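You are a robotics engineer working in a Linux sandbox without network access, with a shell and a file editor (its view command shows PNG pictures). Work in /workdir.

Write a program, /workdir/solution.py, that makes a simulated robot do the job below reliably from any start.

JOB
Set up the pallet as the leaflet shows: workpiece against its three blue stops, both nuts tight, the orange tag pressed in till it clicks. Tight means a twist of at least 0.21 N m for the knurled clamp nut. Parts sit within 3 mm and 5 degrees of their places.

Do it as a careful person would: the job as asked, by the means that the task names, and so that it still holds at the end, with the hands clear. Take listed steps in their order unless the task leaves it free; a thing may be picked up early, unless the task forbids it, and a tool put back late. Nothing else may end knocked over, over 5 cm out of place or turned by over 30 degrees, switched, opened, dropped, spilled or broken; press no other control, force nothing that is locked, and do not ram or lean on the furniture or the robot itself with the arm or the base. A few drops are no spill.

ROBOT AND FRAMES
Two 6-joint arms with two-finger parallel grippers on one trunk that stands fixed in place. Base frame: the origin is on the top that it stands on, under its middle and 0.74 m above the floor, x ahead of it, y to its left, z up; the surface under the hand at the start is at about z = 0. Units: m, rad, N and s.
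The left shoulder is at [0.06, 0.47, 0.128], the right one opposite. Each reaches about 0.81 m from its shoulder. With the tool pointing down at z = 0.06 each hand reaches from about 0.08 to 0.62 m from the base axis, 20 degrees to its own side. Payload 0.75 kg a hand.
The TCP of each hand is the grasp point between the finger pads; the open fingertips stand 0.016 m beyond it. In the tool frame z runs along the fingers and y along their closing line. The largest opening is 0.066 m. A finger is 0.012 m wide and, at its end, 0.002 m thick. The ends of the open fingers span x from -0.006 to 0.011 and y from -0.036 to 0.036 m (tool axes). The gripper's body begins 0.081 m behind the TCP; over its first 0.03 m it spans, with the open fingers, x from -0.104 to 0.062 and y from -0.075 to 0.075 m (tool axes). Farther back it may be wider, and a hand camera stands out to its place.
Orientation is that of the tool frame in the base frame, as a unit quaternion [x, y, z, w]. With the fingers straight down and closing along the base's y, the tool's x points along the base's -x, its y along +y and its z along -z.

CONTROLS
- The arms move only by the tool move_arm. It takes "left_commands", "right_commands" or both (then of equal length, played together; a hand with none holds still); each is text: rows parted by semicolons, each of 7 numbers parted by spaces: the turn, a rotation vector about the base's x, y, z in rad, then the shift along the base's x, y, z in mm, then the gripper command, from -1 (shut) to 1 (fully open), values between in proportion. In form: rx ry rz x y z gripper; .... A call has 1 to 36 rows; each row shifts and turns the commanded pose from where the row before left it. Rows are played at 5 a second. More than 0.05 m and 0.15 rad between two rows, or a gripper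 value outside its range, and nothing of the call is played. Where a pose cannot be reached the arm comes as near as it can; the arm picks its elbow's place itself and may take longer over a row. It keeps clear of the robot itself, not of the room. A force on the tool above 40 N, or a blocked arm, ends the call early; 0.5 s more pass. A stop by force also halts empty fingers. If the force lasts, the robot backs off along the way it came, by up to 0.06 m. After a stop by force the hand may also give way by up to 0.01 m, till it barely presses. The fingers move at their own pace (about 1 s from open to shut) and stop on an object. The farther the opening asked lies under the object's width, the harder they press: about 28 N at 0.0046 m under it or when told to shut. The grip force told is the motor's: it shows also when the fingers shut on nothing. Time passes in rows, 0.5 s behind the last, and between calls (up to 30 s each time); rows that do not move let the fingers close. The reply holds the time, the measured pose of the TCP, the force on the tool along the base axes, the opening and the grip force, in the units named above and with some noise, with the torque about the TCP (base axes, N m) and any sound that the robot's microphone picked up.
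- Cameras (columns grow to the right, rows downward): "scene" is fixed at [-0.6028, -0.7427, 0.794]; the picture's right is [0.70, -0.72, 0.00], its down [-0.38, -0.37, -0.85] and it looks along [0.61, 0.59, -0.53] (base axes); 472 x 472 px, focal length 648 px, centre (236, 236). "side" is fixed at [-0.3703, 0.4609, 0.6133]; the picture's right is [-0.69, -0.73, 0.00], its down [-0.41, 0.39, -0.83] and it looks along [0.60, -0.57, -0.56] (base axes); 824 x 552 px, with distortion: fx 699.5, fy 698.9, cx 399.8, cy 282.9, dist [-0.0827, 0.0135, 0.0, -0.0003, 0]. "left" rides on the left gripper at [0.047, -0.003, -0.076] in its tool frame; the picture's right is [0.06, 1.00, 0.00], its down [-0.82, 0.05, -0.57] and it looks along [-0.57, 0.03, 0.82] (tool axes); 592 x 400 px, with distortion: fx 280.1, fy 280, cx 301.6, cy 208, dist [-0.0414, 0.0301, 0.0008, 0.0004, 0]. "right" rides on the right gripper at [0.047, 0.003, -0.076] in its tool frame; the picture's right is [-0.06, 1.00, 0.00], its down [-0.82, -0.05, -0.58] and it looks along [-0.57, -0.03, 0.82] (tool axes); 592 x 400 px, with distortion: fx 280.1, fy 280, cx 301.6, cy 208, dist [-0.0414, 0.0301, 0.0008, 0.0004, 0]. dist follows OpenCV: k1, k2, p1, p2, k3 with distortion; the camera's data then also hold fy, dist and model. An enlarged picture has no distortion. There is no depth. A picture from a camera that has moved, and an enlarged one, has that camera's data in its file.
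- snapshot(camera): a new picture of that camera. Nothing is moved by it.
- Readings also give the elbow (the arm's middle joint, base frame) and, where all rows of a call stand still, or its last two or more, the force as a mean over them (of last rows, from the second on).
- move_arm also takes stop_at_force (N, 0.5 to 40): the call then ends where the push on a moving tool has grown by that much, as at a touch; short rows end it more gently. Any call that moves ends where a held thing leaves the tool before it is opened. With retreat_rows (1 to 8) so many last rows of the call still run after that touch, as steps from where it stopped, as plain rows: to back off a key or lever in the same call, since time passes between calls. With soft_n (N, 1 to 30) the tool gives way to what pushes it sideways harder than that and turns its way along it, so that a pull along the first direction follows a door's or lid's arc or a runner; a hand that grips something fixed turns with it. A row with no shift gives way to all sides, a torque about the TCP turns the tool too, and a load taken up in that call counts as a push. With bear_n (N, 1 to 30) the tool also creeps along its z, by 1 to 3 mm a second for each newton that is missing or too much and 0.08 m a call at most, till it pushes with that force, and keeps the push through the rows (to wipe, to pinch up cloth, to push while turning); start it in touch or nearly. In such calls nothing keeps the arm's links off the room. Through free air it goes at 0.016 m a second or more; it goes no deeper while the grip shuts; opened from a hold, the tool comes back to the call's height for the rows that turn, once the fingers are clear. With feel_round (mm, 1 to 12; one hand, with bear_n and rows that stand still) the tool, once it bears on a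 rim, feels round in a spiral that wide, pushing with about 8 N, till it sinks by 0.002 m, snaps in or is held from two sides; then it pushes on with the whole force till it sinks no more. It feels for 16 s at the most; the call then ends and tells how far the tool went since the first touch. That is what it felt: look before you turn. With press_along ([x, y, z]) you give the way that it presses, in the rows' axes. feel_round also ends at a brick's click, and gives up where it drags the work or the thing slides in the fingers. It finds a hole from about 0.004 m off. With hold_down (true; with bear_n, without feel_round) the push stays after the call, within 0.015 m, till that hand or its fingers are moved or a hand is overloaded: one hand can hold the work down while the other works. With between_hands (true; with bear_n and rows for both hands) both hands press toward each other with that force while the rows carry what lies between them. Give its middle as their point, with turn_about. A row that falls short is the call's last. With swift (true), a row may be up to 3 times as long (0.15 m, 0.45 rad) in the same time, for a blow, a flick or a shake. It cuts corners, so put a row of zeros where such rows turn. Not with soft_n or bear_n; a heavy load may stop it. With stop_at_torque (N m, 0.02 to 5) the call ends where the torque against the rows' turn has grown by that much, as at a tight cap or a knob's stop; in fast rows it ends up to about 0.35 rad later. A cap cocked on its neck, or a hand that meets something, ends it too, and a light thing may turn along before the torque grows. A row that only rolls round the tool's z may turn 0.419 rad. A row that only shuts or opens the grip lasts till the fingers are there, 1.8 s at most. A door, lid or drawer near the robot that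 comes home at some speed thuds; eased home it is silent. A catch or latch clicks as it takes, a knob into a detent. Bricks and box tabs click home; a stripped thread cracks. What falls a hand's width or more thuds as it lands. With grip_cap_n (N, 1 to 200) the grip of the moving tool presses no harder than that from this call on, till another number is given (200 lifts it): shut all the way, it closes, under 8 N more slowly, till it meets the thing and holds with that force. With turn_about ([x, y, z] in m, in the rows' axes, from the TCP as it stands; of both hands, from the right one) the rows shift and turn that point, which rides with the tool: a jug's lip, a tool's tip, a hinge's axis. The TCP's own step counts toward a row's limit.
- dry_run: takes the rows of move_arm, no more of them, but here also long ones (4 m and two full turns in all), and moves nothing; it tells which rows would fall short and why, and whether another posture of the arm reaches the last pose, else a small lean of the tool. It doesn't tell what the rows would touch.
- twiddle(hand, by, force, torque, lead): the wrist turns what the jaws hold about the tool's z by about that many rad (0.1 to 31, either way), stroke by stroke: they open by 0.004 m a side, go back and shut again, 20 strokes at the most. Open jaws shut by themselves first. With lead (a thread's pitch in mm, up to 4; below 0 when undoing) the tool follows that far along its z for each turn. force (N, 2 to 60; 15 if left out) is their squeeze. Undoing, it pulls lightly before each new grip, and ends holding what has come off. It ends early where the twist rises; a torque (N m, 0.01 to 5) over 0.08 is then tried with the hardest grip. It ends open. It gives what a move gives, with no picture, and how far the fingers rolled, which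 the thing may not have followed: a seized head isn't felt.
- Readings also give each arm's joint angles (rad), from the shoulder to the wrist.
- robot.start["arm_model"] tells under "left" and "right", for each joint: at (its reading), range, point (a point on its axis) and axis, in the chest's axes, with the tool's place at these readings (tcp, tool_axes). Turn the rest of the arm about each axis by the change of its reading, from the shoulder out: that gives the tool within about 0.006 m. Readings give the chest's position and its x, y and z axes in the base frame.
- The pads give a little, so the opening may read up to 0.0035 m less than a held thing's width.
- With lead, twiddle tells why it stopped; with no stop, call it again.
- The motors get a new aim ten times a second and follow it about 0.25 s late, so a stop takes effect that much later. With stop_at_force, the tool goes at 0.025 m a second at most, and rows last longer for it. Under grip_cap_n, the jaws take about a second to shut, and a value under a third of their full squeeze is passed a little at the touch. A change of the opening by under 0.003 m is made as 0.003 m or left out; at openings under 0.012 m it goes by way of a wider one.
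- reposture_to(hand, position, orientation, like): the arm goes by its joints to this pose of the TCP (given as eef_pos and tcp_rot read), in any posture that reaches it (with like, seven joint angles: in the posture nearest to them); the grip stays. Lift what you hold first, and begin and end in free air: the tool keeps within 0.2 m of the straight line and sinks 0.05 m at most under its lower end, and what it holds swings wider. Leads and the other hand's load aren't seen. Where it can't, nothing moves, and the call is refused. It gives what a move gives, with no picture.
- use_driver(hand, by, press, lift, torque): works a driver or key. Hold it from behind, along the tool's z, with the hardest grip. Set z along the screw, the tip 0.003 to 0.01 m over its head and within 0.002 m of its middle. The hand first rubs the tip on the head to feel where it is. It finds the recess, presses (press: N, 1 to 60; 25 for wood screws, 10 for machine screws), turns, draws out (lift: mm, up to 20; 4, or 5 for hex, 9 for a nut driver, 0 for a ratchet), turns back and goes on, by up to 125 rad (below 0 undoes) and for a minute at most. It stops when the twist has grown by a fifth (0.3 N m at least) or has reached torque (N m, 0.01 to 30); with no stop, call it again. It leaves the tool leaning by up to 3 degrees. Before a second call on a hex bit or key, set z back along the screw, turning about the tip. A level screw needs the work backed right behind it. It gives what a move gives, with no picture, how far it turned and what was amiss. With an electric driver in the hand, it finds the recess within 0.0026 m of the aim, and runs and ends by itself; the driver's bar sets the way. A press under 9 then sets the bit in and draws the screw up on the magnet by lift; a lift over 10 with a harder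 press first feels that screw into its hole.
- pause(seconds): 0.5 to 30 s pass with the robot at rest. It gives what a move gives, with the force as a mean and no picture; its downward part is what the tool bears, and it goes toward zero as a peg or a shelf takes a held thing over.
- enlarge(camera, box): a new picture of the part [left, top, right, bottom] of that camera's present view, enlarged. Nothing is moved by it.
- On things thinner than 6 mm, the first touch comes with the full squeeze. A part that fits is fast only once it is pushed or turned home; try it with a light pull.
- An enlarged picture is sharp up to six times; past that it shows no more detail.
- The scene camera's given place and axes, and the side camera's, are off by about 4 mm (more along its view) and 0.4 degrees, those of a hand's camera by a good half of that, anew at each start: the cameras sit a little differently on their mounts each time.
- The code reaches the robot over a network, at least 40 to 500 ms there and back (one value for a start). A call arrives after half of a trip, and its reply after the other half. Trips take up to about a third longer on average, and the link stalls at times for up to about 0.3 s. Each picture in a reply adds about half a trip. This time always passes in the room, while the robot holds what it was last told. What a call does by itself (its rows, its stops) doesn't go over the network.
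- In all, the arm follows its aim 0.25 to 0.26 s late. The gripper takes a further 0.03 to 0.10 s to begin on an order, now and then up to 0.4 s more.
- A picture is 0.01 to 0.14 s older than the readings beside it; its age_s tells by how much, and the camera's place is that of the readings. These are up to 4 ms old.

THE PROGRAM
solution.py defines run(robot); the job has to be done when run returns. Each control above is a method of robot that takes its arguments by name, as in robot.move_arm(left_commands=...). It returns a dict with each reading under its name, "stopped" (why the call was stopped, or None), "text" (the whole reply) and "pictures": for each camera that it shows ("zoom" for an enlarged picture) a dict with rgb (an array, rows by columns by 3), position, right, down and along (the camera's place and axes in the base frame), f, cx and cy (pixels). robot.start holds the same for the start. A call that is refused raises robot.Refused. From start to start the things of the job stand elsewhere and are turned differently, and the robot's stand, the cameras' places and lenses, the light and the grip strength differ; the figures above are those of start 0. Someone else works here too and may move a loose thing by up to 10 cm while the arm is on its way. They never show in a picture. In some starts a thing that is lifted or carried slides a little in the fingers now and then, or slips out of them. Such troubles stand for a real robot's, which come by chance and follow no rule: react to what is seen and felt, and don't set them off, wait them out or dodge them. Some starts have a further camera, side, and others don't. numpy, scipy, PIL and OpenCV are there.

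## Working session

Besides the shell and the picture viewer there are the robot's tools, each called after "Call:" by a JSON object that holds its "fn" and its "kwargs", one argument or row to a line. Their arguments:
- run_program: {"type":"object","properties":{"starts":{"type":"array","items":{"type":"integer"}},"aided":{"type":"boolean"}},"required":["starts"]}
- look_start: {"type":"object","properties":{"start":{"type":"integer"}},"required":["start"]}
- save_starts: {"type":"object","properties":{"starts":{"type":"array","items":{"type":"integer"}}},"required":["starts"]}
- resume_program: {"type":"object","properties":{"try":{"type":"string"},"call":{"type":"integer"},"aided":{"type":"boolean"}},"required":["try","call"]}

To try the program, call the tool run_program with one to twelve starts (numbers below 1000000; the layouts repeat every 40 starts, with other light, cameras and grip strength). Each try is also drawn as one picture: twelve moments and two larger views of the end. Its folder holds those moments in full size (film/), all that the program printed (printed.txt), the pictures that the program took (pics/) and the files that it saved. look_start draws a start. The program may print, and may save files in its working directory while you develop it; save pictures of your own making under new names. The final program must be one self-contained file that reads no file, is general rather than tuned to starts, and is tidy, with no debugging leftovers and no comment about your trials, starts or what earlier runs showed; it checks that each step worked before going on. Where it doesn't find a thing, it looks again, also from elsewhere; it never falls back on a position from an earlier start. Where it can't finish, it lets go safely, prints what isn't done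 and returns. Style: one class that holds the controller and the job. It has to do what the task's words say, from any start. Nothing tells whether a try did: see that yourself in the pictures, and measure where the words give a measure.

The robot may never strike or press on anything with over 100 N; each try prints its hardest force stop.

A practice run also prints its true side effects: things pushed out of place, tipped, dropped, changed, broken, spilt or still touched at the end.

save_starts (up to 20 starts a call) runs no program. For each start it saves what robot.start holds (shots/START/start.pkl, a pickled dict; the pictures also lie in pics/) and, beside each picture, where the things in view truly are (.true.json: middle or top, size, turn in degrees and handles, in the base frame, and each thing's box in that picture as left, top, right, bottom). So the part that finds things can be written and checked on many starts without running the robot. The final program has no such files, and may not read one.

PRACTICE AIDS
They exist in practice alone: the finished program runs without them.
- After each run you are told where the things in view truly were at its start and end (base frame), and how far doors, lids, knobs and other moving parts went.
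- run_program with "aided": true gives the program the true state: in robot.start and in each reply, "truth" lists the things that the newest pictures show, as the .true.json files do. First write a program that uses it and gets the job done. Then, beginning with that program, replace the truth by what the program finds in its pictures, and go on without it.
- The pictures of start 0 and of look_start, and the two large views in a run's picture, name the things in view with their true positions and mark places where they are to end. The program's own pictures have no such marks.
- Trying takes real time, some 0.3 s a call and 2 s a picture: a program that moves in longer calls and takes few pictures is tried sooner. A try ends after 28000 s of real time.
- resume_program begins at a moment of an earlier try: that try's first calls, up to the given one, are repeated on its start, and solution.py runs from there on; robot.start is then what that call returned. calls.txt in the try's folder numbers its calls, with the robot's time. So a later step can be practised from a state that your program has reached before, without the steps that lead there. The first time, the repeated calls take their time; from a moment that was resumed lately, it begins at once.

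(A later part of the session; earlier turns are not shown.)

```bash
cd /workdir; cat src/m8_job.py
```

```text
# ---------------------------------------------------------------- the controller and the job

PARKED = np.array([0.4, 0.03, 1.25, 0, 1.85, 0])
ZONES = {"left": ((10, 320), (50, 300)), "right": ((10, 320), (-360, -140))}
MIDDLE = ((80, 250), (-130, 50))
MEETING_ROOM = (160, -140, 110), (300, 140, 250)
HANDOVER_COST, DETOUR_COST = 3.0, 14.0
THREAD_LEAD = 1.5 / (2 * np.pi)  # for each radian
AMPLE_TWIST, LEAST_TWIST = 0.34, 0.28  # N m as read, with up to 0.05 of the wrist's friction
TRIES_PER_STEP = 14


class PalletJob:
    """Drives both arms and sets up the pallet."""

    def __init__(self, robot):
        self.robot, self.dice, self.clicked = robot, np.random.default_rng(0), False
        self.arms = [Record(name=name, plain=linkage(mirror), links=linkage(mirror), held=None,
                            grip=FULL_GAP, way=np.zeros(6), bias=np.zeros(3), sightings=[],
                            tints=[], barred=[], home=forward(linkage(mirror), PARKED))
                     for name, mirror in (("left", -1), ("right", 1))]
        self.read(robot.start)
        for arm in self.arms:
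            picture = robot.start["pictures"][arm.name]
            arm.lens = pose((inverse(arm.reading) @ camera_of(picture))[:3, :3],
                            LENS_PLACE * [1, arm.plain.mirror, 1])
            arm.focal, arm.centre = picture["f"], np.array([picture["cx"], picture["cy"]])
            arm.command = tool_pose(arm.reading[:3, 3] + 8 * Z, 0)
        self.body, self.models = robot_body(), part_shapes()
        # Till the easel is found, the arms stay clear of the whole back of the bench.
        self.leaflet = Record(model=leaflet_shape(720), pose=along(X, 310))
        self.pallet, self.pallet_model, self.trays = None, pallet_shape(), []
        self.parts, self.clutter, self.unsearched = [], [], []
        self.last_seen, self.empty_spots = {}, []
        self.steps = [Record(**vars(step), part=None, done=False, tries=0) for step in STEPS]

    # ------------------------------------------------------------ what is where

    def read(self, reply):
        self.reply = reply
        self.clicked |= any(word in str(reply.get("heard")) for word in ("snap", "click"))
        for arm in self.arms:
            turned_as = forward(arm.plain, np.delete(reply[arm.name + "_joint angles"], 2))
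            self.note(arm, pose(turned_as[:3, :3],
                                np.array(reply[arm.name + "_eef_pos"]) * 1000 + arm.bias))
            arm.gap = reply[arm.name + "_finger_gap"] * 1000

    @staticmethod
    def note(arm, reading):
        arm.reading, arm.joints = reading, joints_for(arm.plain, reading)
        arm.tool = forward(arm.links, arm.joints)
        if arm.held:
            arm.held.pose = arm.tool @ arm.hold

    def other(self, arm):
        return self.arms[arm is self.arms[0]]

    def tall_things(self):
        return [self.body[0], self.leaflet]

    def boards(self):
        return self.trays + [self.pallet] * bool(self.pallet)

    def things(self, *but):
        things = self.body + [self.leaflet] + self.boards() + self.parts + self.clutter
        return [thing for thing in things if all(thing is not left_out for left_out in but)]

    def surroundings(self, arm, *but):
        other = self.other(arm)
        return self.things(*but) + [Record(model=hand_shape(round(other.gap)), pose=other.tool)]

    def loose_parts(self):
        return [part for part in self.parts if all(part is not step.part for step in self.steps)]

    def missing(self):
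        """The names of the parts that are nowhere known, each as often as it lacks."""
        names = [step.name for step in self.steps]
        for part in self.parts:
            names.remove(part.model.name)
        return names

    def lose(self, part):
        """Notes that the part is no longer where it was thought to be. What is lost time after
        time on one spot of the bench is taken for something else."""
        self.parts = [known for known in self.parts if known is not part]
        self.last_seen[part.model.name] = heart(part)
        self.unsearched.append(part)
        if not rests_on(part, self.pallet):
            self.empty_spots.append(heart(part))
            if np.sum(norm(self.empty_spots - heart(part), axis=1) < 20) > 3:
                self.clutter.append(part)
        LOG('lost', part.model.name, heart(part))
        for arm in self.arms:
            arm.held = None if arm.held is part else arm.held
        for step in self.steps:
            if step.part is part:
                step.part, step.done, step.tries = None, False, step.tries + 1

    def move_pallet(self, frame):
        for part in [step.part for step in self.steps if step.part] + [self.pallet]:
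            part.pose = frame @ inverse(self.pallet.pose) @ part.pose

    def free_room(self, arm, tools, hand, things, enough):
        """For each tool pose, how far the hand stays from the things; below 0 if out of reach."""
        room = np.minimum(lowest(hand, tools), enough)
        room[self.ease(arm, tools) < 0] = -1
        fair = room > 0
        room[fair] = np.minimum(room[fair], clearance(hand, tools[fair], things, enough))
        return room

    def ease(self, arm, tools):
        return leeway(arm.links, joints_for(arm.links, tools), self.tall_things())

    # ------------------------------------------------------------ moving

    def send(self, arm, commands, most_turn=0.149, **options):
        """Plays one row for each commanded pose."""
        for first in range(0, len(commands), 36):
            rows = []
            for command in commands[first:first + 36]:
                step = step_between(arm.command, command)
                step /= max(1, norm(step[:3]) / most_turn, norm(step[3:]) / 49)
                arm.command = nudged(arm.command, step)
                rows.append(" ".join(f"{value:.6f}" for value in (*step, arm.grip / 33 - 1)))
            self.read(self.robot.move_arm(**{arm.name + "_commands": ";".join(rows)}, **options))
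            barred = "out of reach" in self.reply["text"]
            arm.barred += [arm.tool] * barred
            if barred or self.reply["stopped"]:
                arm.command = aim_for(arm.plain, arm.joints)
                raise Mishap(f"{arm.name} arm: {self.reply['stopped'] or 'out of reach'}")

    def play(self, arm, path, pace=1.0, trust=1.0, **options):
        """Takes the arm along a path of joint angles, allowing for its sag and friction. In free
        air, where it ends tells how far off its command is."""
        steps = step_between(forward(arm.plain, path[:-1]), forward(arm.plain, path[1:]))
        marks = np.r_[0, np.cumsum(np.maximum(norm(steps[:, :3], axis=1) / 0.13,
                                              norm(steps[:, 3:], axis=1) / 42))] / pace
        shares = [1.0] if marks[-1] < 0.25 else [0.5] + [1] * int(marks[-1]) + [0.5, 0.15]
        commands, turned_at = [], arm.joints
        for mark_now in np.cumsum(shares) / np.sum(shares) * marks[-1]:
            joints = np.array([np.interp(mark_now, marks, column) for column in path.T])
            moved = abs(joints - turned_at) > 0.0012
            arm.way = np.where(moved, np.sign(joints - turned_at), arm.way)
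            turned_at = np.where(moved, joints, turned_at)
            commands.append(aim_for(arm.plain, joints, arm.way))
        self.send(arm, commands + commands[-1:] * (2 if pace < 1 else 1), **options)
        error = step_between(arm.command, aim_for(arm.plain, arm.joints, arm.way))
        if trust and (norm(error[:3]) > 0.25 or norm(error[3:]) > 35):
            raise Mishap(f"the {arm.name} arm fell short")
        arm.command = nudged(arm.command, error * trust)

    def glide(self, arm, goal, pace=0.5, trust=0.8, **options):
        """A short straight move."""
        self.play(arm, joints_for(arm.links, straight(arm.tool, goal, 6)), pace, trust, **options)

    def settle(self, arm, goal, slack=0.6):
        """Shifts the tool to the goal's position, without turning it."""
        for attempt in range(6):
            miss = goal[:3, 3] - arm.tool[:3, 3]
            if norm(miss * [1, 1, 0.4]) < slack + attempt / 20:
                break
            self.glide(arm, shift(miss) @ arm.tool, trust=0.6)
            if norm(np.multiply(self.reply[arm.name + "_ft_force"], (1, 1, 0.8))) > 13:
                raise Mishap(f"something is in the way of the {arm.name} hand")

    def bear(self, arm, touch, force):
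        """Goes on to where it expects a touch, and pushes there with just this force."""
        joints = joints_for(arm.links, touch)
        pushing = joints + lead_for(arm.links, joints, force)
        self.play(arm, np.array([arm.joints, joints, pushing]), pace=0.12, trust=0)

    def roll(self, arm, angle, pace=0.41, **options):
        """Turns the tool about its own axis by the wrist's last joint alone."""
        angles = np.linspace(0, angle, 2 + int(abs(angle) / pace))
        commands = arm.command @ about(Z, np.r_[angles[1:], angle, angle])
        self.send(arm, list(commands), 0.418, **options)

    def set_grip(self, arm, gap):
        arm.grip = gap
        self.send(arm, [arm.command])

    def route(self, arm, goal):
        """A path of joint angles to the goal that keeps clear of all things, or None."""
        hand, things = hand_shape(round(max(arm.gap, arm.grip))), self.surroundings(arm, arm.held)
        low = 110 if arm.held and clearance(arm.held.model, arm.held.pose, things)[0] < 1 else 0
        for attempt, height in enumerate([low, 110, 150, 200] + [low, 110, 150] * 20):
            first, last = (raised(end, max(height - end[2, 3], 0)) for end in (arm.tool, goal))
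            start, end = joints_for(arm.links, np.array([first, last]))
            drawn_in = self.dice.uniform(0, 0.7) * (attempt % 2)
            detour = self.dice.normal((0, -drawn_in, drawn_in - 0.25, 0, 0.1, 0), 0.15)
            timing = shares = np.linspace(0, 1, 30)[:, None]
            bulge = np.sin(np.pi * shares) * (attempt > 3)
            if attempt >= 30:
                timing = np.clip(2 * shares - self.dice.integers(2, size=6), 0, 1)
            path = np.vstack([joints_for(arm.links, straight(arm.tool, first, 5)),
                              start + (end - start) * timing + detour * bulge,
                              joints_for(arm.links, straight(last, goal, 5))])
            ease, tools = leeway(arm.links, path, self.tall_things()), forward(arm.links, path)
            if ease.min() > min(ease[0], ease[-1], 0) - 0.01:
                floor = 0 if self.parts else 90
                room = np.minimum(clearance(hand, tools, things), lowest(hand, tools) - floor)
                if arm.held:
                    room = np.minimum(room, clearance(arm.held.model, tools @ arm.hold, things))
                near_ends = np.minimum(*(norm((tools - tools[k])[:, :3, 3], axis=1) / 5 + room[k]
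                                         for k in (0, -1)))
                if room[-1] > -1 and np.all(room > np.minimum(near_ends, 18 - attempt / 7) - 3):
                    return path
        return None

    def travel(self, arm, goal):
        path = self.route(arm, goal)
        if path is None:
            raise Mishap(f"no clear way for the {arm.name} arm")
        self.play(arm, path)

    def park(self, arm):
        if norm(step_between(arm.tool, arm.home) * np.repeat([100, 1], 3)) > 30:
            self.travel(arm, arm.home)

    # ------------------------------------------------------------ looking

    def look(self, arm, points=None):
        """A view from the hand's camera, enlarged round the points if any are given."""
        if points is None:
            picture = self.robot.snapshot(camera=arm.name)["pictures"][arm.name]
        else:
            pixels, depth = project(self.outlook(arm, arm.tool), points)
            size = np.array([592, 400])
            half = size / 2 * np.clip(max(*np.ptp(pixels, axis=0) / size * 1.3, 45 / depth.mean()),
                                      0.2, 1)
            middle = np.clip((pixels.min(axis=0) + pixels.max(axis=0)) / 2, half, size - half)
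            picture = self.robot.enlarge(camera=arm.name, box=[
                int(edge) for edge in np.r_[middle - half, middle + half]])["pictures"]["zoom"]
        view = view_of(picture, arm.tints, points is not None)
        reading = view.pose @ inverse(arm.lens)
        arm.bias = arm.bias + (reading - arm.reading)[:3, 3] / 3
        self.note(arm, reading)
        view.arm, view.joints, view.pose = arm, arm.joints, self.outlook(arm, arm.tool).pose
        view.labels[covered(view, arm.tool, hand_shape(round(arm.gap)).pieces[:4], 0.012)] = HIDDEN
        return view

    @staticmethod
    def outlook(arm, tool):
        """What the hand's camera would have before it with the tool at this pose."""
        return Record(pose=tool @ arm.links.mount @ arm.lens, focal=arm.focal, centre=arm.centre)

    def viewpoints(self, arm, targets, count, distance):
        """Tool poses from which the targets are seen well and from many sides, in a short round."""
        yaw, slant, far = self.dice.uniform((-np.pi, 15 * DEG, 0.85), (np.pi, 45 * DEG, 1.2),
                                            (700, 3)).T
        sight = np.c_[np.sin(slant) * np.cos(yaw), np.sin(slant) * np.sin(yaw), -np.cos(slant)]
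        eyes = targets[self.dice.integers(len(targets), size=700)] - sight * far[:, None] * distance
        tools = tool_pose(eyes, yaw, 18 * DEG - slant) @ shift(-arm.lens[:3, 3])
        tools = tools[lowest(hand_shape(FULL_GAP), tools) > (80 if self.parts else 115)]
        tools = tools[(self.ease(arm, tools) > 0.1) & (tools[:, 0, 3] > -100)]
        tools = tools[self.free_room(arm, tools, hand_shape(FULL_GAP), self.things(), 35.0) > 30]
        cameras = self.outlook(arm, tools).pose
        local = carry(inverse(cameras), targets)
        across, down = np.moveaxis(local[..., :2] / np.maximum(local[..., 2:], 1), -1, 0)
        above_fingers = down < np.where(abs(across) < 0.2, 0.2, -0.26)
        in_view = (abs(across) < 0.95) & (down > -0.66) & above_fingers
        worth = in_view * np.minimum(1, distance * 1.1 / norm(local, axis=-1)) ** 2
        rays, wanted, chosen = unit(targets - cameras[:, None, :3, 3]), worth.copy(), []
        for _ in range(min(count, len(tools))):
            best = np.argmax(wanted.sum(axis=1))
            alike = np.exp(-(angle_between(rays, rays[best]) / 0.6) ** 2)
            wanted *= 1 - worth[best] * (0.4 + 0.6 * alike)
            wanted[best] = 0
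            chosen.append(tools[best])
        return sorted(chosen, key=lambda tool: -np.copysign(1, arm.joints[5])
                      * joints_for(arm.links, tool)[5])

    def tour(self, arm, targets, count, distance=240):
        """Views of the targets from many sides."""
        self.park(self.other(arm))
        views, arm.grip = [], FULL_GAP
        for tool in self.viewpoints(arm, targets, count, distance):
            path = self.route(arm, tool)
            if path is not None:
                self.play(arm, path)
                views.append(self.look(arm))
        return views

    def refit(self, arm, part, spread, view=None):
        """Corrects the part's pose by a close look, and tells whether it fits the picture.
        Bare metal shows less of its outline than the rest."""
        view = view or self.look(arm, carry(part.pose, part.model.points))
        expected, scale = part.pose, view.focal / project(view, heart(part))[1]
        for firmness, reaches in ((spread + stiffness([1e-3] * 3 + [99] * 3), (3.5, 2.5, 1.5, 1)),
                                  (spread, (0.9, 0.7, 0.5, 0.5))):
            fit([view], [part], [(part, expected, firmness)], self.surroundings(arm, part),
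                [max(2, round(reach * scale)) for reach in reaches])
        part.agreement = agreement(part, [view], [view.labels])
        LOG('refit', part.model.name, round(part.support, 2), round(part.agreement, 2), round(part.shown / scale),
            step_between(expected, part.pose) * [57, 57, 57, 1, 1, 1])
        least = 0.35 if part.model.colour == METAL else 0.45
        fits = part.support > max(least, 0.1 - part.agreement)
        part.pose = part.pose if fits else expected
        return fits

    def check_ends(self, arm, part, spread, view):
        """The two ends of a heel post look alike from afar. Once it is fitted to a close view,
        it is tried end for end as well, and left so if that fits clearly better."""
        if part.model.name == "heel post":
            seen, support, part.pose = part.pose, part.support, part.pose @ part.model.reverse
            if self.refit(arm, part, spread, view) and part.support > support + 0.05:
                part.sure = True
                raise Mishap("the heel post is the other way round")
            part.pose = seen

    def pallet_as_seen(self, arm):
        """The pallet's pose as this arm's camera has it from here."""
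        view, seen = self.look(arm), Record(model=self.pallet.model, pose=self.pallet.pose)
        fit([view], [seen], [(seen, seen.pose, stiffness([0.01] * 3 + [3] * 3))],
            self.things(self.pallet), (8, 4, 2, 2))
        LOG('pallet', round(seen.support, 2), round(seen.shown), step_between(self.pallet.pose, seen.pose) * [57, 57, 57, 1, 1, 1])
        if seen.support < 0.55:
            seen = pallet_in(view, self.pallet_model) or seen
        if seen.support < 0.45 or not resembles(self.pallet.pose, seen.pose, 45 * DEG):
            raise Mishap("the pallet is not where it was")
        if norm((seen.pose - self.pallet.pose)[:2, 3]) > 2:
            self.move_pallet(levelled(seen.pose, PALLET_TOP))
        return seen.pose

    # ------------------------------------------------------------ finding

    def sight_pallet(self, view, seen):
        """Notes where the camera truly was, from the pose at which it has seen the pallet."""
        true = Record(**{**vars(view), "pose": self.pallet.pose @ inverse(seen) @ view.pose})
        firmness = fit([true], [self.pallet], [(true, true.pose, stiffness([0.05] * 3 + [20] * 3))],
                       reaches=(2,))
        doubt = 3 * np.linalg.inv(firmness) + np.diag(np.repeat([0.0005, 0.3], 3) ** 2)
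        view.arm.sightings.append((view.joints, true.pose,
                                   np.linalg.cholesky(np.linalg.inv(doubt)).T))

    def find_pallet(self, views):
        """Finds the pallet where most views agree that it is, and learns how the arms are off."""
        found = [(view, seen.pose) for view in views
                 if (seen := pallet_in(view, self.pallet_model))]
        frames = np.array([frame for _, frame in found])
        for view, frame in sorted(found, key=lambda pair: -resembles(pair[1], frames).sum()):
            self.pallet = self.pallet or Record(model=self.pallet_model,
                                                pose=levelled(frame, PALLET_TOP))
            if resembles(self.pallet.pose, frame):
                self.sight_pallet(view, frame)
        if min(len(arm.sightings) for arm in self.arms) < 3:
            raise Mishap("the pallet was not seen well enough")
        self.pallet.pose = calibrate(self.arms) @ self.pallet.pose
        for arm in self.arms:
            self.note(arm, arm.reading)
        for view in views:
            view.pose = self.outlook(view.arm, forward(view.arm.links, view.joints)).pose

    def survey(self):
        """Looks over the bench with both hands, and finds all that is on it."""
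        views, self.pallet, self.trays = [], None, []
        for arm in self.arms:
            arm.sightings = []
            views += self.tour(arm, patch(MIDDLE), 5) + self.tour(arm, patch(ZONES[arm.name]), 7)
        self.park(self.arms[1])
        self.find_pallet(views)
        scene = view_of(self.robot.snapshot(camera="scene")["pictures"]["scene"], [])
        self.leaflet = find_leaflet(views + [scene]) or self.leaflet
        trays = [find_tray(model, side, views) for model, side in zip(tray_shapes(), (1, -1))]
        self.trays = [tray for tray in trays if tray]
        self.add_parts(views)

    def add_parts(self, views):
        """Adds the missing parts that the views show, the clearest ones first."""
        top = PALLET_TOP + STUD_TOP if self.parts else 50
        for support in (0.6, 0.4):
            models = [self.models[name] for name in self.missing()]
            for part in find_parts(models, views, self.things(), top, support):
                part.pose, part.sure = rested(part, self.boards()), part.pose[2, 2] > 0.99
                self.parts.append(part)
                LOG('found', part.model.name, heart(part), part.pose[:3, 2], round(part.support, 2), round(part.agreement, 2))

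    def search(self, centre, reach, doubted=None):
        """Looks over a square of the bench and brings the list of parts up to date. Parts that
        are fitted are doubted only if nothing is missing that might cover them."""
        targets = patch(np.clip([centre[:2] - reach, centre[:2] + reach], *BENCH).T)
        views, count = [], 4 + reach // 40
        for arm in sorted(self.arms, key=lambda arm: arm.plain.mirror * centre[1]):
            near = targets[targets[:, 1] * arm.plain.mirror < 60]
            if len(near) > 8 and (len(views) < 3 or reach > 150):
                views += self.tour(arm, near, count, 190 if reach < 50 else 240)
        if not views:
            raise Mishap("no place to look from")
        for part in self.loose_parts() if doubted or self.missing() else self.parts:
            others = self.things(part)
            showing = [views[k] for k in views_on(heart(part), views, others)]
            labels = [view.labels for view in showing]
            amiss = len(showing) > 1 and agreement(part, showing, labels) < -0.2
            if part is doubted or amiss and not traced(part, views, others):
                self.lose(part)
        self.add_parts(views)
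        unfound = doubted and doubted.model.name in self.missing()
        if unfound and traced(doubted, views, self.things()):
            LOG('traced', doubted.model.name, heart(doubted), doubted.support)
            self.parts.append(doubted)
            self.unsearched = [part for part in self.unsearched if part is not doubted]
        for name in sorted({"workpiece", "washer"}.intersection(self.missing())):
            fallen = find_fallen(self.models[name], self.pallet, views, self.things())
            self.parts += [fallen] * bool(fallen)
        self.unsearched = [part for part in self.unsearched if part.model.name in self.missing()]

    def look_closely(self, centre, doubted):
        """Finds out from several sides how a part lies."""
        self.search(centre, 15, doubted)
        for part in self.loose_parts():
            part.sure |= norm(heart(part) - centre) < 40

    def find(self, name):
        """The loose parts of this name. If none is known, it looks for them, ever more widely.
        What was lost lately is sought first, as it may lie in the way."""
        while self.unsearched:
            lost = self.unsearched.pop()
            self.search(heart(lost), 110, lost)
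        for reach in (0, 220, 450):
            if reach:
                self.search(self.last_seen.get(name, BENCH.mean(axis=0)), reach)
            parts = [part for part in self.loose_parts() if part.model.name == name]
            if parts:
                return parts
        self.clutter, self.empty_spots = [], []
        self.next_step().tries += 3
        raise Mishap(f"no {name} is to be seen")
```

```bash
cd /workdir; cat src/m9_steps.py
```

```text
    # ------------------------------------------------------------ choosing grasps

    def rate(self, arm, tools, widths, *touched, spare=0.0):
        """What each tool pose costs for its lean and its lack of room; infinite if it can't be,
        or if the arm has less leeway than is to be spared."""
        tilt, cost = angle_between(tools[:, :3, 2], -Z), np.full(len(tools), np.inf)
        widths = np.broadcast_to(widths, len(tools))
        for width in np.unique(widths):
            index = np.nonzero((widths == width) & (tilt < 52 * DEG)
                               & (abs(tools[:, 2, 1]) < 0.35))[0]
            hand = gripping_hand(width)
            as_read = forward(arm.plain, joints_for(arm.links, tools[index]))
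            room = np.minimum(self.free_room(arm, tools[index], hand, self.things(*touched), 12.0),
                              clearance(hand, as_read, self.body) - 4)
            index, room = index[room > 0.7], room[room > 0.7]
            ease = np.min([self.ease(arm, poses) for poses in (
                tools[index], raised(tools[index], 45), backed(tools[index], 45))], axis=0)
            cost[index] = np.where(ease < spare, np.inf, 0.06 / (abs(ease) + 0.02) + 5 / room + (
                tilt[index] / (25 * DEG)) ** 2 + 10 * abs(tools[index, 2, 1]))
        sight = carry(inverse(self.pallet.pose) @ tools, SIGHT_LINE)
        cost += 2.5 * (distance_to(self.pallet.model.pieces[1:], sight).min(axis=1) < 6)
        return cost + sum(20 * resembles(barred, tools, 15 * DEG, 45) for barred in arm.barred)

    def rate_places(self, arm, step, tools, widths, part, spare=0.0):
        """The same for tool poses in the pallet's frame with which a part is set in its place. The
        camera should have the pallet before it."""
        offsets = [step.drop * Z] + [BESIDE_STOPS] * (step.name == "workpiece")
        off_pallet = distance_to(self.pallet.model.pieces[:1], carry(tools, 40 * X) * [1, 1, 0])
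        costs = [self.rate(arm, self.pallet.pose @ shift(offset) @ tools, widths, part, spare=spare)
                 for offset in offsets]
        return np.mean(costs, axis=0) + np.maximum(off_pallet, 0) / 20

    def whim(self, step, count):
        """Chance costs, so that a step that has failed is not tried the same way again."""
        return self.dice.uniform(0, 0.01 + min(step.tries, 3), count)

    def placing_costs(self, arm, part, step):
        """For each grasp, what it costs to put the part in its place with it. A grasp that won't
        do is charged for a further handover, the more the less it points along the part."""
        grasps = part.model.grasps
        least = np.full(len(grasps.kinds), np.inf)
        np.minimum.at(least, grasps.kinds, self.rate_places(
            arm, step, step.place @ grasps.poses, grasps.widths, part, spare=0.1))
        detour = DETOUR_COST + 2 * angle_between(grasps.poses[:, :3, 2], -Z)
        return grasps.costs + np.minimum(least[grasps.kinds], detour)

    def meeting(self, giver, grasps):
        """The cost and the pose of a part at which two hands can both have their grasps on it."""
        frames = pose(Rotation.from_quat(self.dice.normal(size=(6000, 4))).as_matrix(),
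                      self.dice.uniform(*MEETING_ROOM, (6000, 3)))
        ease, arms = np.full(len(frames), 0.5), (giver, self.other(giver))
        for arm, grasp in zip(arms, grasps):
            for back in (0, 60):
                ease = np.minimum(ease, self.ease(arm, frames @ backed(grasp, back)))
                frames, ease = frames[ease > 0.08], ease[ease > 0.08]
        if not len(frames):
            return np.inf, None
        joints = [joints_for(arm.links, frames @ grasp) for arm, grasp in zip(arms, grasps)]
        links = [link_points(arm.links, angles) for arm, angles in zip(arms, joints)]
        cost = 0.2 / ease + (frames[:, 2, 3] - 120) / 100 + abs(np.array(joints)[..., 3]).sum(0) / 3
        apart = norm(links[0][:, None] - links[1][:, :, None], axis=-1).min(axis=(1, 2))
        cost[apart < 130] = np.inf
        hand, things = hand_shape(FULL_GAP), self.things(giver.held)
        for k in np.argsort(cost)[:20]:
            room = [self.free_room(arm, backed(frames[k] @ grasp, [0, 60]), hand, things, 30.0)
                    for arm, grasp in zip(arms, grasps)]
            if np.min(room) > 25:
                return cost[k], frames[k]
        return np.inf, None

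    def takeover(self, giver, model, grasp, width, costs):
        """The best way for the other hand to take a part that is held with this grasp."""
        grasps, best = model.grasps, Record(cost=np.inf)
        index = np.nonzero(angle_between(grasps.poses[:, :3, 2], grasp[:3, 2]) > 55 * DEG)[0]
        index = index[np.argsort(costs[index], kind="stable")[:600]]
        room = np.zeros(len(index))
        for own in np.unique(grasps.widths):
            alike = grasps.widths[index] == own
            room[alike] = room_between(grasps.poses[index[alike]], own, grasp, width)
        index, totals = index[room > 2], (costs[index] + 12 / (room + 1e-6))[room > 2]
        hand = Record(model=hand_shape(round(width)), pose=grasp)
        totals += [6 * hidden(carry(backed(tool, 20), LENS_PLACE), model.points, [hand]).mean()
                   for tool in grasps.poses[index]]
        for k in np.argsort(totals)[:8]:
            if totals[k] + 1 < best.cost:
                cost, frame = self.meeting(giver, (grasp, grasps.poses[index[k]]))
                if totals[k] + cost < best.cost:
                    best = Record(cost=totals[k] + cost, meeting=frame,
                                  grasp=grasps.poses[index[k]], width=grasps.widths[index[k]])
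        return best

    def choose_grasp(self, parts, step):
        """The part, arm and grasp that lead to the place most easily, by a handover if need be."""
        model, options = parts[0].model, []
        placing = {arm.name: self.placing_costs(arm, parts[0], step) for arm in self.arms}
        for part in parts:
            for arm in self.arms:
                taking = self.rate(arm, part.pose @ model.grasps.poses, model.grasps.widths, part)
                taking += self.whim(step, len(taking))
                order = np.argsort(taking)
                for k in order[np.unique(model.grasps.kinds[order], return_index=True)[1]]:
                    options.append(Record(
                        part=part, arm=arm, grasp=model.grasps.poses[k],
                        width=model.grasps.widths[k], cost=taking[k] + placing[arm.name][k],
                        taking=taking[k] + model.grasps.costs[k] + HANDOVER_COST))
        best = min(options, key=lambda option: option.cost)
        for option in sorted(options, key=lambda option: option.taking)[:10]:
            costs = placing[self.other(option.arm).name]
            if option.taking + costs.min() + 2 < best.cost:
                option.cost = option.taking + self.takeover(option.arm, model, option.grasp,
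                                                            option.width, costs).cost
                best = min(best, option, key=lambda option: option.cost)
        if np.isfinite(best.cost):
            return best
        for nudged_aside in ([], self.loose_parts()):
            for part in parts:
                if makeshift := self.pinch(part, nudged_aside):
                    return makeshift
        self.lose(parts[0])
        self.clutter.append(parts[0])
        raise Mishap(f"no way to take what looks like a {model.name}")

    def pinch(self, part, nudged_aside):
        """A grasp at whatever angle, good enough to lift a part out of a tight spot, or None."""
        yaw, lean, aside, depth = self.dice.uniform((-np.pi, -0.6, -1, 1.5), (np.pi, 0.6, 1, 6),
                                                    (2500, 4)).T
        model, axis = part.model, X if part.model.flat else Z
        aside *= max(np.ptp(model.points @ axis) / 2 - 5, 0)
        tools = tool_pose(carry(part.pose, model.centre + np.outer(aside, axis)), yaw, lean)
        tools = tools @ shift(np.outer(depth, Z) - FINGERTIP)
        too_low = lowest(model, part.pose) + 1.5 - lowest(hand_shape(20), tools)
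        tools = raised(tools, np.maximum(too_low, 0))
        points = self.dice.permutation(model.edges.points)[:900]
        x, y, z = np.moveaxis(carry(inverse(tools) @ part.pose, points) - FINGERTIP, -1, 0)
        between = np.array([abs(x - 1) < 7 - 0.3 * z, abs(x - 1) < 2]) & (z < 0)
        low, high = np.where(between, y, 99).min(axis=2), np.where(between, y, -99).max(axis=2)
        (spans, cores), tools = high - low, tools @ along(Y, (low + high)[0] / 2)
        widths = np.clip(2 * np.round(spans / 2), 8, 60)
        costs = np.array([self.rate(arm, tools, widths, part, *nudged_aside) for arm in self.arms])
        costs += np.where((cores > 8) & (spans < 61),
                          abs(aside) / 5 + 12 / depth + spans - cores, np.inf)
        if np.isinf(costs.min()):
            return None
        arm, k = np.unravel_index(costs.argmin(), costs.shape)
        return Record(part=part, arm=self.arms[arm], grasp=inverse(part.pose) @ tools[k],
                      width=widths[k], cost=np.inf)

    def placement(self, arm, step):
        """The cost of the best way to set the held part in its place, and the part's pose then."""
        places = step.place @ about(Z, np.arange(0, 360, 360 if arm.held.model.flat else 10) * DEG)
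        tools = raised(places, 1.5) @ inverse(arm.hold)
        costs = self.rate_places(arm, step, tools, arm.width, arm.held)
        best = np.argmin(costs + self.whim(step, len(costs)))
        return costs[best], places[best]

    def stance(self, tools, width, part):
        """The arm that is best at one of these tool poses, and that pose."""
        costs = np.array([self.rate(arm, tools, width, part) for arm in self.arms])
        if np.isinf(costs.min()):
            raise Mishap(f"no way to reach the {part.model.name}")
        arm, index = np.unravel_index(costs.argmin(), costs.shape)
        self.park(self.other(self.arms[arm]))
        return self.arms[arm], tools[index]

    # ------------------------------------------------------------ taking

    def opening(self, arm, tool, width, part):
        """An opening that shares the room round the part between both sides of the fingers."""
        things = self.surroundings(arm, part)
        room = self.free_room(arm, tool[None], gripping_hand(width), things, 12.0)[0]
        return min(width + 7 + np.clip(2 * room - 4, 0, 9), FULL_GAP)

    def grip(self, arm, part, grasp, width, give=5):
        """Brings the open fingers round the part, looking on the way, and shuts them on it."""
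        giver = self.other(arm) if self.other(arm).held is part else None
        if giver:
            spread = stiffness([0.05, 0.05, 1e-3, 4, 4, 4], part.pose)
        else:
            spread = stiffness([1e-3, 1e-3, 0.1, 3, 3, 0.3])
        spread += unspun(part)
        opening = self.opening(arm, part.pose @ grasp, width, part)
        self.set_grip(arm, opening)
        self.travel(arm, backed(part.pose @ grasp, 55 if giver else 45))
        for back in (20, 0):
            view = self.look(arm, carry(part.pose, part.model.points))
            fits = self.refit(arm, part, spread, view)
            if giver and not fits:
                part.pose = seek(part.model, part.pose, np.repeat([0.05, 6], 3), [view],
                                 [view.labels])
                fits = self.refit(arm, part, spread, view)
            if not fits:
                if not giver:
                    self.lose(part)
                raise Mishap(f"the {part.model.name} is not where it was")
            if giver:
                giver.hold = inverse(giver.tool) @ part.pose
            else:
                self.check_ends(arm, part, spread, view)
            self.glide(arm, backed(part.pose @ grasp, back))
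        self.settle(arm, part.pose @ grasp, 0.8)
        self.set_grip(arm, 0)
        LOG('grip', arm.name, part.model.name, width, arm.gap, opening)
        if not max(width - give, 5) < arm.gap < width + 2:
            self.set_grip(arm, opening)
            part.sure = False
            raise Mishap(f"the {part.model.name} is not in the grip")
        arm.held, arm.hold, arm.width = part, inverse(arm.tool) @ part.pose, width
        arm.hold[1, 3] -= carry(arm.hold @ grasp, FINGERTIP)[1]

    def weigh_hold(self, arm, guess, view=None):
        """How well a hold near the guess fits the picture, or 0 if none does; and that hold."""
        part, arm.hold, arm.held.pose = arm.held, guess, arm.tool @ guess
        spread = stiffness([0.01, 0.02, 0.01, 0.5, 0.5, 0.5], arm.tool) + unspun(part)
        return self.refit(arm, part, spread, view) * part.support, inverse(arm.tool) @ part.pose

    def see_hold(self, arm):
        """Sees how the part sits in the fingers, and tells whether that could be made out. It is
        taken to have swung only if that fits clearly better."""
        part, hold, pivot = arm.held, arm.hold, shift(FINGERTIP - 5 * Z)
        if arm.gap < 5:
            self.lose(part)
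            raise Mishap(f"the {part.model.name} has slipped out")
        view = self.look(arm, carry(part.pose, part.model.points))
        angles = sorted(np.arange(-90, 91, 10) * DEG, key=abs)
        swings = pivot @ about(Y, angles) @ inverse(pivot) @ hold
        fits = [self.weigh_hold(arm, guess, view) for guess in swings[:5]]
        if max(support for support, _ in fits) < 0.6:
            view = self.look(arm)
            found = seek(part.model, arm.tool @ swings, np.repeat([0.03, 4], 3), [view],
                         [view.labels])
            fits.append(self.weigh_hold(arm, inverse(arm.tool) @ found))
        support, best = max(fits, key=lambda fit: fit[0] and fit[0] + 0.12 * (fit is fits[0]))
        arm.hold = best if support else hold
        part.pose = arm.tool @ arm.hold
        LOG('hold', arm.hold[:3, 3], arm.hold[:3, 2], np.array([fit[0] for fit in fits]))
        return support > 0

    def check_hold(self, arm):
        if not self.see_hold(arm):
            raise Mishap(f"the {arm.held.model.name} is not to be made out in the fingers")

    def let_go(self, arm):
        """Opens the fingers, undoes any spring of the arm, and backs out."""
        part, arm.held, tool = arm.held, None, arm.tool
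        self.set_grip(arm, self.opening(arm, tool, arm.width, part))
        self.settle(arm, tool, 1.5)
        self.glide(arm, backed(arm.tool, 35), trust=0.5)

    def fetch(self, step):
        """Picks up a part for the step, one that is astray on the pallet first, and tells the
        arm that has it; or None if such a part is in its place already."""
        for _ in range(6):
            parts = self.find(step.name)
            astray = [part for part in parts if rests_on(part, self.pallet)]
            for part in astray:
                if part.sure and sits_right(step, inverse(self.pallet.pose) @ part.pose):
< truncated lines 258-297 >
... arm.hold) + 2)
        spots = self.dice.uniform((20, -380, -np.pi), (340, 380, np.pi), (1200, 3))
        tools = pose((about(Z, spots[:, 2]) @ low)[:, :3, :3], at_height(spots[:, :2], height))
        room = np.min([clearance(hand, tools, things, 45.0), 150 * self.ease(arm, tools),
                       clearance(part.model, tools @ arm.hold, things, 45.0),
                       150 * self.ease(arm, raised(tools, 50))], axis=0)
        tool = tools[room.argmax()]
        LOG('putdown', tool[:3, 3], room.max())
        self.park(self.other(arm))
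        self.travel(arm, raised(tool, 45))
        with suppress(Mishap):
            self.glide(arm, tool, pace=0.2, trust=0, stop_at_force=12)
        self.let_go(arm)
        self.look_closely(carry(tool, FINGERTIP), part)

    # ------------------------------------------------------------ fitting

    def hover(self, arm, place, rim, offset=np.zeros(3)):
        """Brings the held part to just above the rim; tells the tool's pose at the part's place."""
        lead_in = -rim * Z * (rim == 12)
        for height in (7, 3):
            seat = carry(self.pallet_as_seen(arm) @ place, lead_in)
            goal = shift(seat + offset - carry(arm.held.pose, lead_in)) @ arm.tool
            self.settle(arm, raised(goal, rim + height), height / 6)
        return goal

    def bring(self, arm, place, rim):
        """Carries the held part high over its place, looks, and brings it down upright."""
        self.park(self.other(arm))
        self.travel(arm, raised(self.pallet.pose @ place @ inverse(arm.hold),
                                max(rim + 35, STUD_TOP + 15 - place[2, 3])))
        self.check_hold(arm)
        goal = self.pallet_as_seen(arm) @ place @ inverse(arm.hold)
        if norm(step_between(arm.tool, goal)[:3]) > 8 * DEG:
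            raise Mishap(f"the {arm.held.model.name} has swung in the fingers")
        self.travel(arm, raised(goal, rim + 14))

    def probe(self, arm, touch):
        """Pushes down lightly from the touch for as long as it gives, and once harder if the part
        sticks after it has begun to go in. Tells how deep that went."""
        aim, force = -1.0, 7
        for _ in range(5):
            before = arm.tool[2, 3]
            self.bear(arm, raised(touch, aim), -force * Z)
            depth, stuck = (touch - arm.tool)[2, 3], before - arm.tool[2, 3] < 1.2
            LOG('peck', arm.held.model.name, (arm.tool - touch)[:3, 3], self.reply[arm.name + "_ft_force"])
            if depth > 5.5 or stuck and (depth < 2.5 or force > 7):
                break
            aim, force = -depth - 0.5, force + 5 * stuck
        return depth

    def insert(self, arm, step, place):
        """Gets the held part into its hole or onto its stud, trying a little aside if it balks."""
        self.bring(arm, place, step.rim)
        for aside in ((0, 0), (0, 0), (1, 0), (-1, 0), (0, 1), (0, -1)):
            goal = self.hover(arm, place, step.rim, arm.tool[:3, :2] @ aside * [1, 1, 0])
            if self.probe(arm, raised(goal, step.rim)) > min(5.5, step.rim - step.drop - 2):
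                self.glide(arm, raised(goal, step.drop), pace=0.2, trust=0)
                self.weigh_hold(arm, arm.hold)
                LOG('down', (arm.tool - goal)[:3, 3], angle_between(arm.held.pose[:3, 2], Z) / DEG, self.reply[arm.name + "_ft_force"])
                part = arm.held
                if (max(part.support, part.agreement) > 0.3 and part.pose[2, 2] > np.cos(12 * DEG)
                        and (part.pose - self.pallet.pose @ place)[2, 3] < step.rim - 3):
                    return
                break
            self.glide(arm, raised(goal, step.rim + 8), trust=0.5)
            self.check_hold(arm)
            if arm.held.pose[2, 2] < np.cos(4 * DEG):
                break
        raise Mishap(f"the {step.name} won't go in")

    def lay_in(self, arm, place):
        """Lowers the workpiece beside its stops, pushes it against them and sets it on the pads."""
        beside, push = shift(BESIDE_STOPS) @ place, self.pallet.pose[:3, :3] @ [-2.5, 3, 0]
        self.bring(arm, beside, 18)
        goal = shift(-self.pallet.pose[:3, :3] @ BESIDE_STOPS) @ self.hover(arm, beside, 0)
        for height, force in ((1.5, push), (-1, push - 3 * Z)):
            self.bear(arm, raised(goal, height), force)
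            LOG('lay', (arm.tool - goal)[:3, 3] @ self.pallet.pose[:3, :3], self.reply[arm.name + "_ft_force"])
        self.bear(arm, arm.tool, -3 * Z)
        LOG('lay', (arm.tool - goal)[:3, 3] @ self.pallet.pose[:3, :3], self.reply[arm.name + "_ft_force"])

    def inspect(self, arm, part, step, above=0.0):
        """The pose, in the pallet's frame, of a part that should be so far above its place."""
        pallet = self.pallet_as_seen(arm)
        part.pose = raised(pallet @ step.place, above)
        sliding, sinking = [1e-3, 1e-3, 0.05, 2, 2, 0.3], [0.01, 0.01, 1e-3, 0.1, 0.1, 3]
        spread = stiffness(sliding if part.model.flat else sinking, part.pose)
        view = self.look(arm, carry(part.pose, part.model.points))
        if not self.refit(arm, part, spread, view):
            self.lose(part)
            raise Mishap(f"the {step.name} is not in its place")
        self.check_ends(arm, part, spread, view)
        found = inverse(pallet) @ part.pose
        part.pose = self.pallet.pose @ found
        LOG('misfit', step.name, step_between(step.place, found) * [57, 57, 57, 1, 1, 1])
        return found

    def height_of(self, step):
        return (step.part.pose - self.pallet.pose @ step.place)[2, 3]

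    def fit_part(self, step):
        arm = next((arm for arm in self.arms if arm.held), None) or self.fetch(step)
        if arm is None:
            return
        for _ in range(3):
            cost, place = self.placement(arm, step)
            if cost < 7:
                break
            way = self.takeover(arm, arm.held.model, inverse(arm.hold), arm.width,
                                self.placing_costs(self.other(arm), arm.held, step))
            if cost <= way.cost + HANDOVER_COST:
                break
            arm = self.hand_over(arm, way)
            cost = np.inf
        if np.isinf(cost):
            self.put_down(arm)
            raise Mishap(f"no way to fit the {step.name} as it was held")
        part = arm.held
        LOG('placing', arm.name, round(cost, 1), (self.pallet.pose @ place @ inverse(arm.hold))[:3, :3:2].T)
        self.clicked = False
        if step.name == "workpiece":
            self.lay_in(arm, place)
        else:
            self.insert(arm, step, place)
        self.let_go(arm)
        if not sits_right(step, self.inspect(arm, part, step, step.proud)):
            part.sure = step.name == "workpiece"
            raise Mishap(f"the {step.name} does not sit right")
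        step.part = part

    def swing_room(self, arm, part):
        """Tool poses over the nut, from the start to the end of the longest stroke there is
        room for."""
        joints = np.tile(joints_for(arm.links, tool_pose(carry(part.pose, 22 * Z), 0)), (29, 1))
        joints[:, 5] = np.linspace(-2.7, 2.7, 29) * arm.plain.mirror
        tools, hand = forward(arm.links, joints), hand_shape(40)
        free = np.min([self.free_room(arm, raised(tools, -lower), hand, self.things(part), 5.0)
                       for lower in (0, (part.pose[2, 3] - PALLET_TOP) - 55)], axis=0) > 3
        free &= clearance(hand, tools, self.body + [self.leaflet]) > 12
        breaks = np.nonzero(np.diff(np.nonzero(free)[0]) > 1)[0] + 1
        return max(np.split(tools[free], breaks), key=len)

    def tighten(self, step):
        """Runs the nut down its stud stroke by stroke, till it takes the full torque."""
        part = step.part
        arm, tools = max(((arm, self.swing_room(arm, part)) for arm in self.arms[::-1]),
                         key=lambda way: len(way[1]))
        if len(tools) < 6:
            raise Mishap("no room to turn the nut")
        stroke = (len(tools) - 1) * 5.4 / 28
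        LOG('stroke', arm.name, stroke)
        self.park(self.other(arm))
        arm.grip = 40
        self.travel(arm, raised(tools[0], 20))
        twists = [LEAST_TWIST * step.done]
        while len(twists) < 80 / stroke:
            self.inspect(arm, part, step, self.height_of(step))
            over = pose(tools[0, :3, :3], carry(part.pose, 22 * Z))
            if angle_between(arm.tool[:3, 2], -Z) > 1.5 * DEG or arm.tool[2, 3] > over[2, 3] + 5:
                self.glide(arm, over)
            self.settle(arm, over, 1.0)
            start = arm.joints[5]
            twists.append(self.turn_nut(arm, stroke, snug=twists[-1] > 0.18))
            self.set_grip(arm, 40)
            turned_by = (arm.joints[5] - start) * arm.plain.mirror
            sunk = min(THREAD_LEAD * turned_by, max(self.height_of(step), 0))
            part.pose = raised(part.pose, -sunk)
            if twists[-1] > AMPLE_TWIST or sorted(twists)[-2] > LEAST_TWIST:
                self.glide(arm, backed(arm.tool, 30), trust=0.5)
                if self.inspect(arm, part, step, self.height_of(step))[2, 3] < step.place[2, 3] + 2:
                    return
                raise Mishap("the nut binds before it is down")
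            self.settle(arm, over, 2.0)
            self.roll(arm, -turned_by)
        raise Mishap("the nut won't come tight")

    def turn_nut(self, arm, stroke, snug):
        """One stroke: swift while the nut runs free, then in small steps till the twist is ample
        or the fingers slide off. Tells the greatest twist."""
        self.set_grip(arm, 0)
        if arm.gap < 20:
            raise Mishap("the nut is not in the grip")
        start, end, most = arm.tool, arm.joints[5] * arm.plain.mirror + stroke, 0.0
        if not snug:
            self.send(arm, [raised(arm.command, -THREAD_LEAD * stroke)])
            try:
                self.roll(arm, stroke, stop_at_torque=0.15)
            except Mishap:
                LOG('snug', self.reply['stopped'])
                if "torque" not in str(self.reply["stopped"]):
                    raise
        for _ in range(14):
            if (most > AMPLE_TWIST or arm.joints[5] * arm.plain.mirror > end - 0.08
                    or norm((arm.tool - start)[:2, 3]) > 8):
                break
            self.roll(arm, 0.1)
            most = max(most, -np.dot(self.reply[arm.name + "_ft_torque"], arm.reading[:3, 2]))
            LOG('twist', round(-np.dot(self.reply[arm.name + "_ft_torque"], arm.reading[:3, 2]), 2), arm.joints[5].round(3), (arm.tool - start)[:3, 3], self.reply[arm.name + "_ft_force"], round(arm.gap, 1))
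        return most

    def press_home(self, step):
        """Pushes on the tag with shut fingers, harder and harder, till it clicks."""
        part = step.part
        yaw, lean = grid(np.arange(0, 360, 15), (-20, -10, 0, 10, 20)).T * DEG
        tips = shift([-3.5, 0, -FINGERTIP[2]])
        arm, tool = self.stance(tool_pose(carry(part.pose, 14 * Z), yaw, lean) @ tips, 16, part)
        arm.grip = 23
        self.travel(arm, raised(tool, 30))
        self.inspect(arm, part, step, self.height_of(step))
        touch = pose(tool[:3, :3], carry(part.pose, 14 * Z)) @ tips
        self.set_grip(arm, 0)
        self.glide(arm, raised(touch, 8))
        self.settle(arm, raised(touch, 3), 1.0)
        for force in (16, 22, 28, 34):
            self.bear(arm, touch, -force * Z)
            LOG('press', force, (arm.tool - touch)[:3, 3], self.reply[arm.name + "_ft_force"], extra(self.reply))
            if self.clicked:
                break
        self.glide(arm, raised(touch, 30), trust=0.5)
        self.set_grip(arm, 23)
        if self.inspect(arm, part, step)[2, 3] > 4.5 or not self.clicked:
            raise Mishap("the tag won't click home")

    # ------------------------------------------------------------ the job

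    def recover(self, step):
        """Gets the hands back into free air. A part is put down if it is unclear how it is held,
        or if the step fails time after time; then its place gets a fresh look."""
        self.read(self.robot.pause(seconds=1))
        for arm in sorted(self.arms, key=lambda arm: bool(arm.held)):
            if not arm.held and arm.grip < arm.gap - 3:
                self.set_grip(arm, min(arm.gap + 8, FULL_GAP))
            goal = raised(arm.tool, 45) if arm.held else backed(arm.tool, 45)
            hand, things = hand_shape(round(arm.gap)), self.surroundings(arm, arm.held)
            near = min(clearance(hand, arm.tool, things, 30.0)[0], lowest(hand, arm.tool) - 30) < 30
            if near and self.ease(arm, goal) > -0.1 and clearance(hand, goal, things)[0] > 0:
                self.glide(arm, goal)
            if not arm.held:
                self.park(arm)
            elif not self.see_hold(arm) or step.tries % 3 == 0:
                self.put_down(arm)
                self.look_closely((self.pallet.pose @ step.place)[:3, 3], None)

    def carry_out(self, step):
        """One step. The first nut is tried again after the second, which may have eased it.
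        Before the pads get covered, and at the end, all on the pallet is checked."""
        if not self.parts:
            self.survey()
        if step.part is None:
            self.fit_part(step)
        if step.name == "nut":
            for nut in [other for other in self.steps[::-1] if other.name == "nut" and other.part]:
                self.tighten(nut)
        if step.name == "tag":
            self.press_home(step)
        step.done, self.empty_spots = True, []
        following = self.next_step()
        if following is None or following.name == "workpiece":
            self.search(self.pallet.pose[:3, 3], 70)

    def next_step(self):
        return next((step for step in self.steps if not step.done), None)

    def attempt(self, action, *arguments):
        """Tells whether the action ran to its end, and prints why not."""
        try:
            action(*arguments)
        except Exception as trouble:
            print(f"{action.__name__.replace('_', ' ')}: {trouble}")
            LOG('trouble', action.__name__, trouble, '' if type(trouble) is Mishap else traceback.format_exc()[-600:])
            return False
        return True

    def work(self):
        """Does the steps in their order, each till it has worked or its tries are used up."""
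        while (step := self.next_step()) and step.tries < TRIES_PER_STEP:
            if not self.attempt(self.carry_out, step):
                step.tries += 1
                MARK(self, 'mishap')
                self.attempt(self.recover, step)
            MARK(self, 'done ' + step.name if step.done else 'recovered')
        for arm in self.arms:
            for _ in range(3):
                if arm.held:
                    self.attempt(self.put_down, arm)
            self.attempt(self.park, arm)
        undone = [step.name for step in self.steps if not step.done]
        print("Not done: " + ", ".join(undone) if undone else "The pallet is set up.")
```

```bash
cd /workdir; sed -n 250,300p src/m9_steps.py; grep -n "def sits_right" -A22 src/*.py; grep -n "STEPS" -A16 src/m3_things.py | head -40; grep -n "def rests_on" -A8 src/*.py
```

```text
    def fetch(self, step):
        """Picks up a part for the step, one that is astray on the pallet first, and tells the
        arm that has it; or None if such a part is in its place already."""
        for _ in range(6):
            parts = self.find(step.name)
            astray = [part for part in parts if rests_on(part, self.pallet)]
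            for part in astray:
                if part.sure and sits_right(step, inverse(self.pallet.pose) @ part.pose):
                    step.part = part
                    return None
            unsure = [Record(part=part) for part in astray if not part.sure]
            choice = unsure[0] if unsure else self.choose_grasp(astray or parts, step)
            if not choice.part.sure:
                self.look_closely(heart(choice.part), choice.part)
                continue
            LOG('choice', choice.arm.name, round(choice.cost, 1), choice.grasp[:3, 2:].T, (choice.part.pose @ choice.grasp)[:3, 2:].T)
            arm, makeshift = choice.arm, np.isinf(choice.cost)
            self.park(self.other(arm))
            self.grip(arm, choice.part, choice.grasp, choice.width, 40 if makeshift else 5)
            self.glide(arm, raised(arm.tool, 40), trust=0.5)
            if not makeshift:
                self.check_hold(arm)
                return arm
            self.put_down(arm)
        raise Mishap(f"can't get hold of a {step.name}")

    def hand_over(self, giver, way):
        part, taker = giver.held, self.other(giver)
        LOG('handover', round(way.cost, 1), way.meeting[:3, 3], way.grasp[:3, 2:].T)
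        self.park(taker)
        self.travel(giver, way.meeting @ inverse(giver.hold))
        self.check_hold(giver)
        self.grip(taker, part, way.grasp, way.width)
        self.let_go(giver)
        self.park(giver)
        self.check_hold(taker)
        return taker

    def put_down(self, arm):
        """Sets what the hand holds down on a free spot of the bench, and sees how it lies. A flat
        part is turned halfway to level, so that it topples if it stood on its edge."""
        part, hand, things = arm.held, hand_shape(FULL_GAP), self.things(arm.held)
        low = arm.tool if arm.tool[2, 2] < -np.cos(40 * DEG) else swung(arm.tool, -Z)
        if part.model.flat:
            held = low @ arm.hold
            low = straight(held, swung(held, np.copysign(Z, held[2, 2])), 3)[1] @ inverse(arm.hold)
        height = low[2, 3] - min(lowest(hand_shape(round(arm.gap)), low) - 1,
                                 lowest(part.model, low @ arm.hold) + 2)
        spots = self.dice.uniform((20, -380, -np.pi), (340, 380, np.pi), (1200, 3))
        tools = pose((about(Z, spots[:, 2]) @ low)[:, :3, :3], at_height(spots[:, :2], height))
        room = np.min([clearance(hand, tools, things, 45.0), 150 * self.ease(arm, tools),
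src/m3_things.py:130:def sits_right(step, frame):
src/m3_things.py-131-    """Whether a part with this pose in the pallet's frame is as it should be once let go."""
src/m3_things.py-132-    x, y, z = (frame - step.place)[:3, 3]
src/m3_things.py-133-    tilt = angle_between(frame[:3, 2], Z)
src/m3_things.py-134-    spin = angle_between(frame[:3, 0], step.place[:3, 0]) * (step.name in ("workpiece", "strap"))
src/m3_things.py-135-    if step.name == "workpiece" and max(x + 7 * spin, 30 * spin - y) > 0.7:
src/m3_things.py-136-        return False
src/m3_things.py-137-    return np.hypot(x, y) < 2.5 and z < step.proud + 2.2 and max(tilt, spin) < 3.5 * DEG
113:STEPS = [Record(name=name, place=shift([*site(*hole), height]) @ about(Z, spin * DEG), rim=rim,
114-                drop=drop, proud=proud)
115-         for name, holes, height, spin, rim, drop, proud in (
116-             ("rest pad", [(4, 4), (3, 3), (5, 3)], 0, 0, 12, 0, 0),
117-             ("stop pin", [(3, 5), (5, 5), (2, 4)], 0, 0, 12, 0, 0),
118-             ("datum ball", [(7, 5), (1, 1)], 0, 0, 12, 0, 0),
119-             ("heel post", [(5, 1), (3, 1)], 0, 0, 12, 0, 0),
120-             ("workpiece", [(4 - 2 / PITCH, 3 + 23 / PITCH)], 14, 0, 0, 0, 0),
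121-             ("strap", [(5, 2), (3, 2)], 38, 90, 32, 0, 0),
122-             ("washer", [(5, 2), (3, 2)], 50, 0, 20, 6, 0),
123-             ("nut", [(5, 2), (3, 2)], 55, 0, 15, 9, 9),
124-             ("tag", [(7, 1)], 0, 0, 12, 3, 2)) for hole in holes]
125-
126-
127-BESIDE_STOPS = np.array([2.0, -3.0, 0.0])  # where the workpiece is lowered, from its place
128-
129-
src/m6_find.py:188:def rests_on(part, board):
src/m6_find.py-189-    under = carry(inverse(board.pose), heart(part)) * [1, 1, 0] - 5 * Z
src/m6_find.py-190-    return distance_to(board.model.pieces[:1], under) < 0
src/m6_find.py-191-
src/m6_find.py-192-
src/m6_find.py-193-def rested(part, boards):
src/m6_find.py-194-    """The part's pose, set to the height at which it rests: on the bench, on a board, with its
src/m6_find.py-195-    shank in a hole of it or on one of its pegs."""
src/m6_find.py-196-    if part.model.name == "washer" and part.pose[2, 2] < 0:
```

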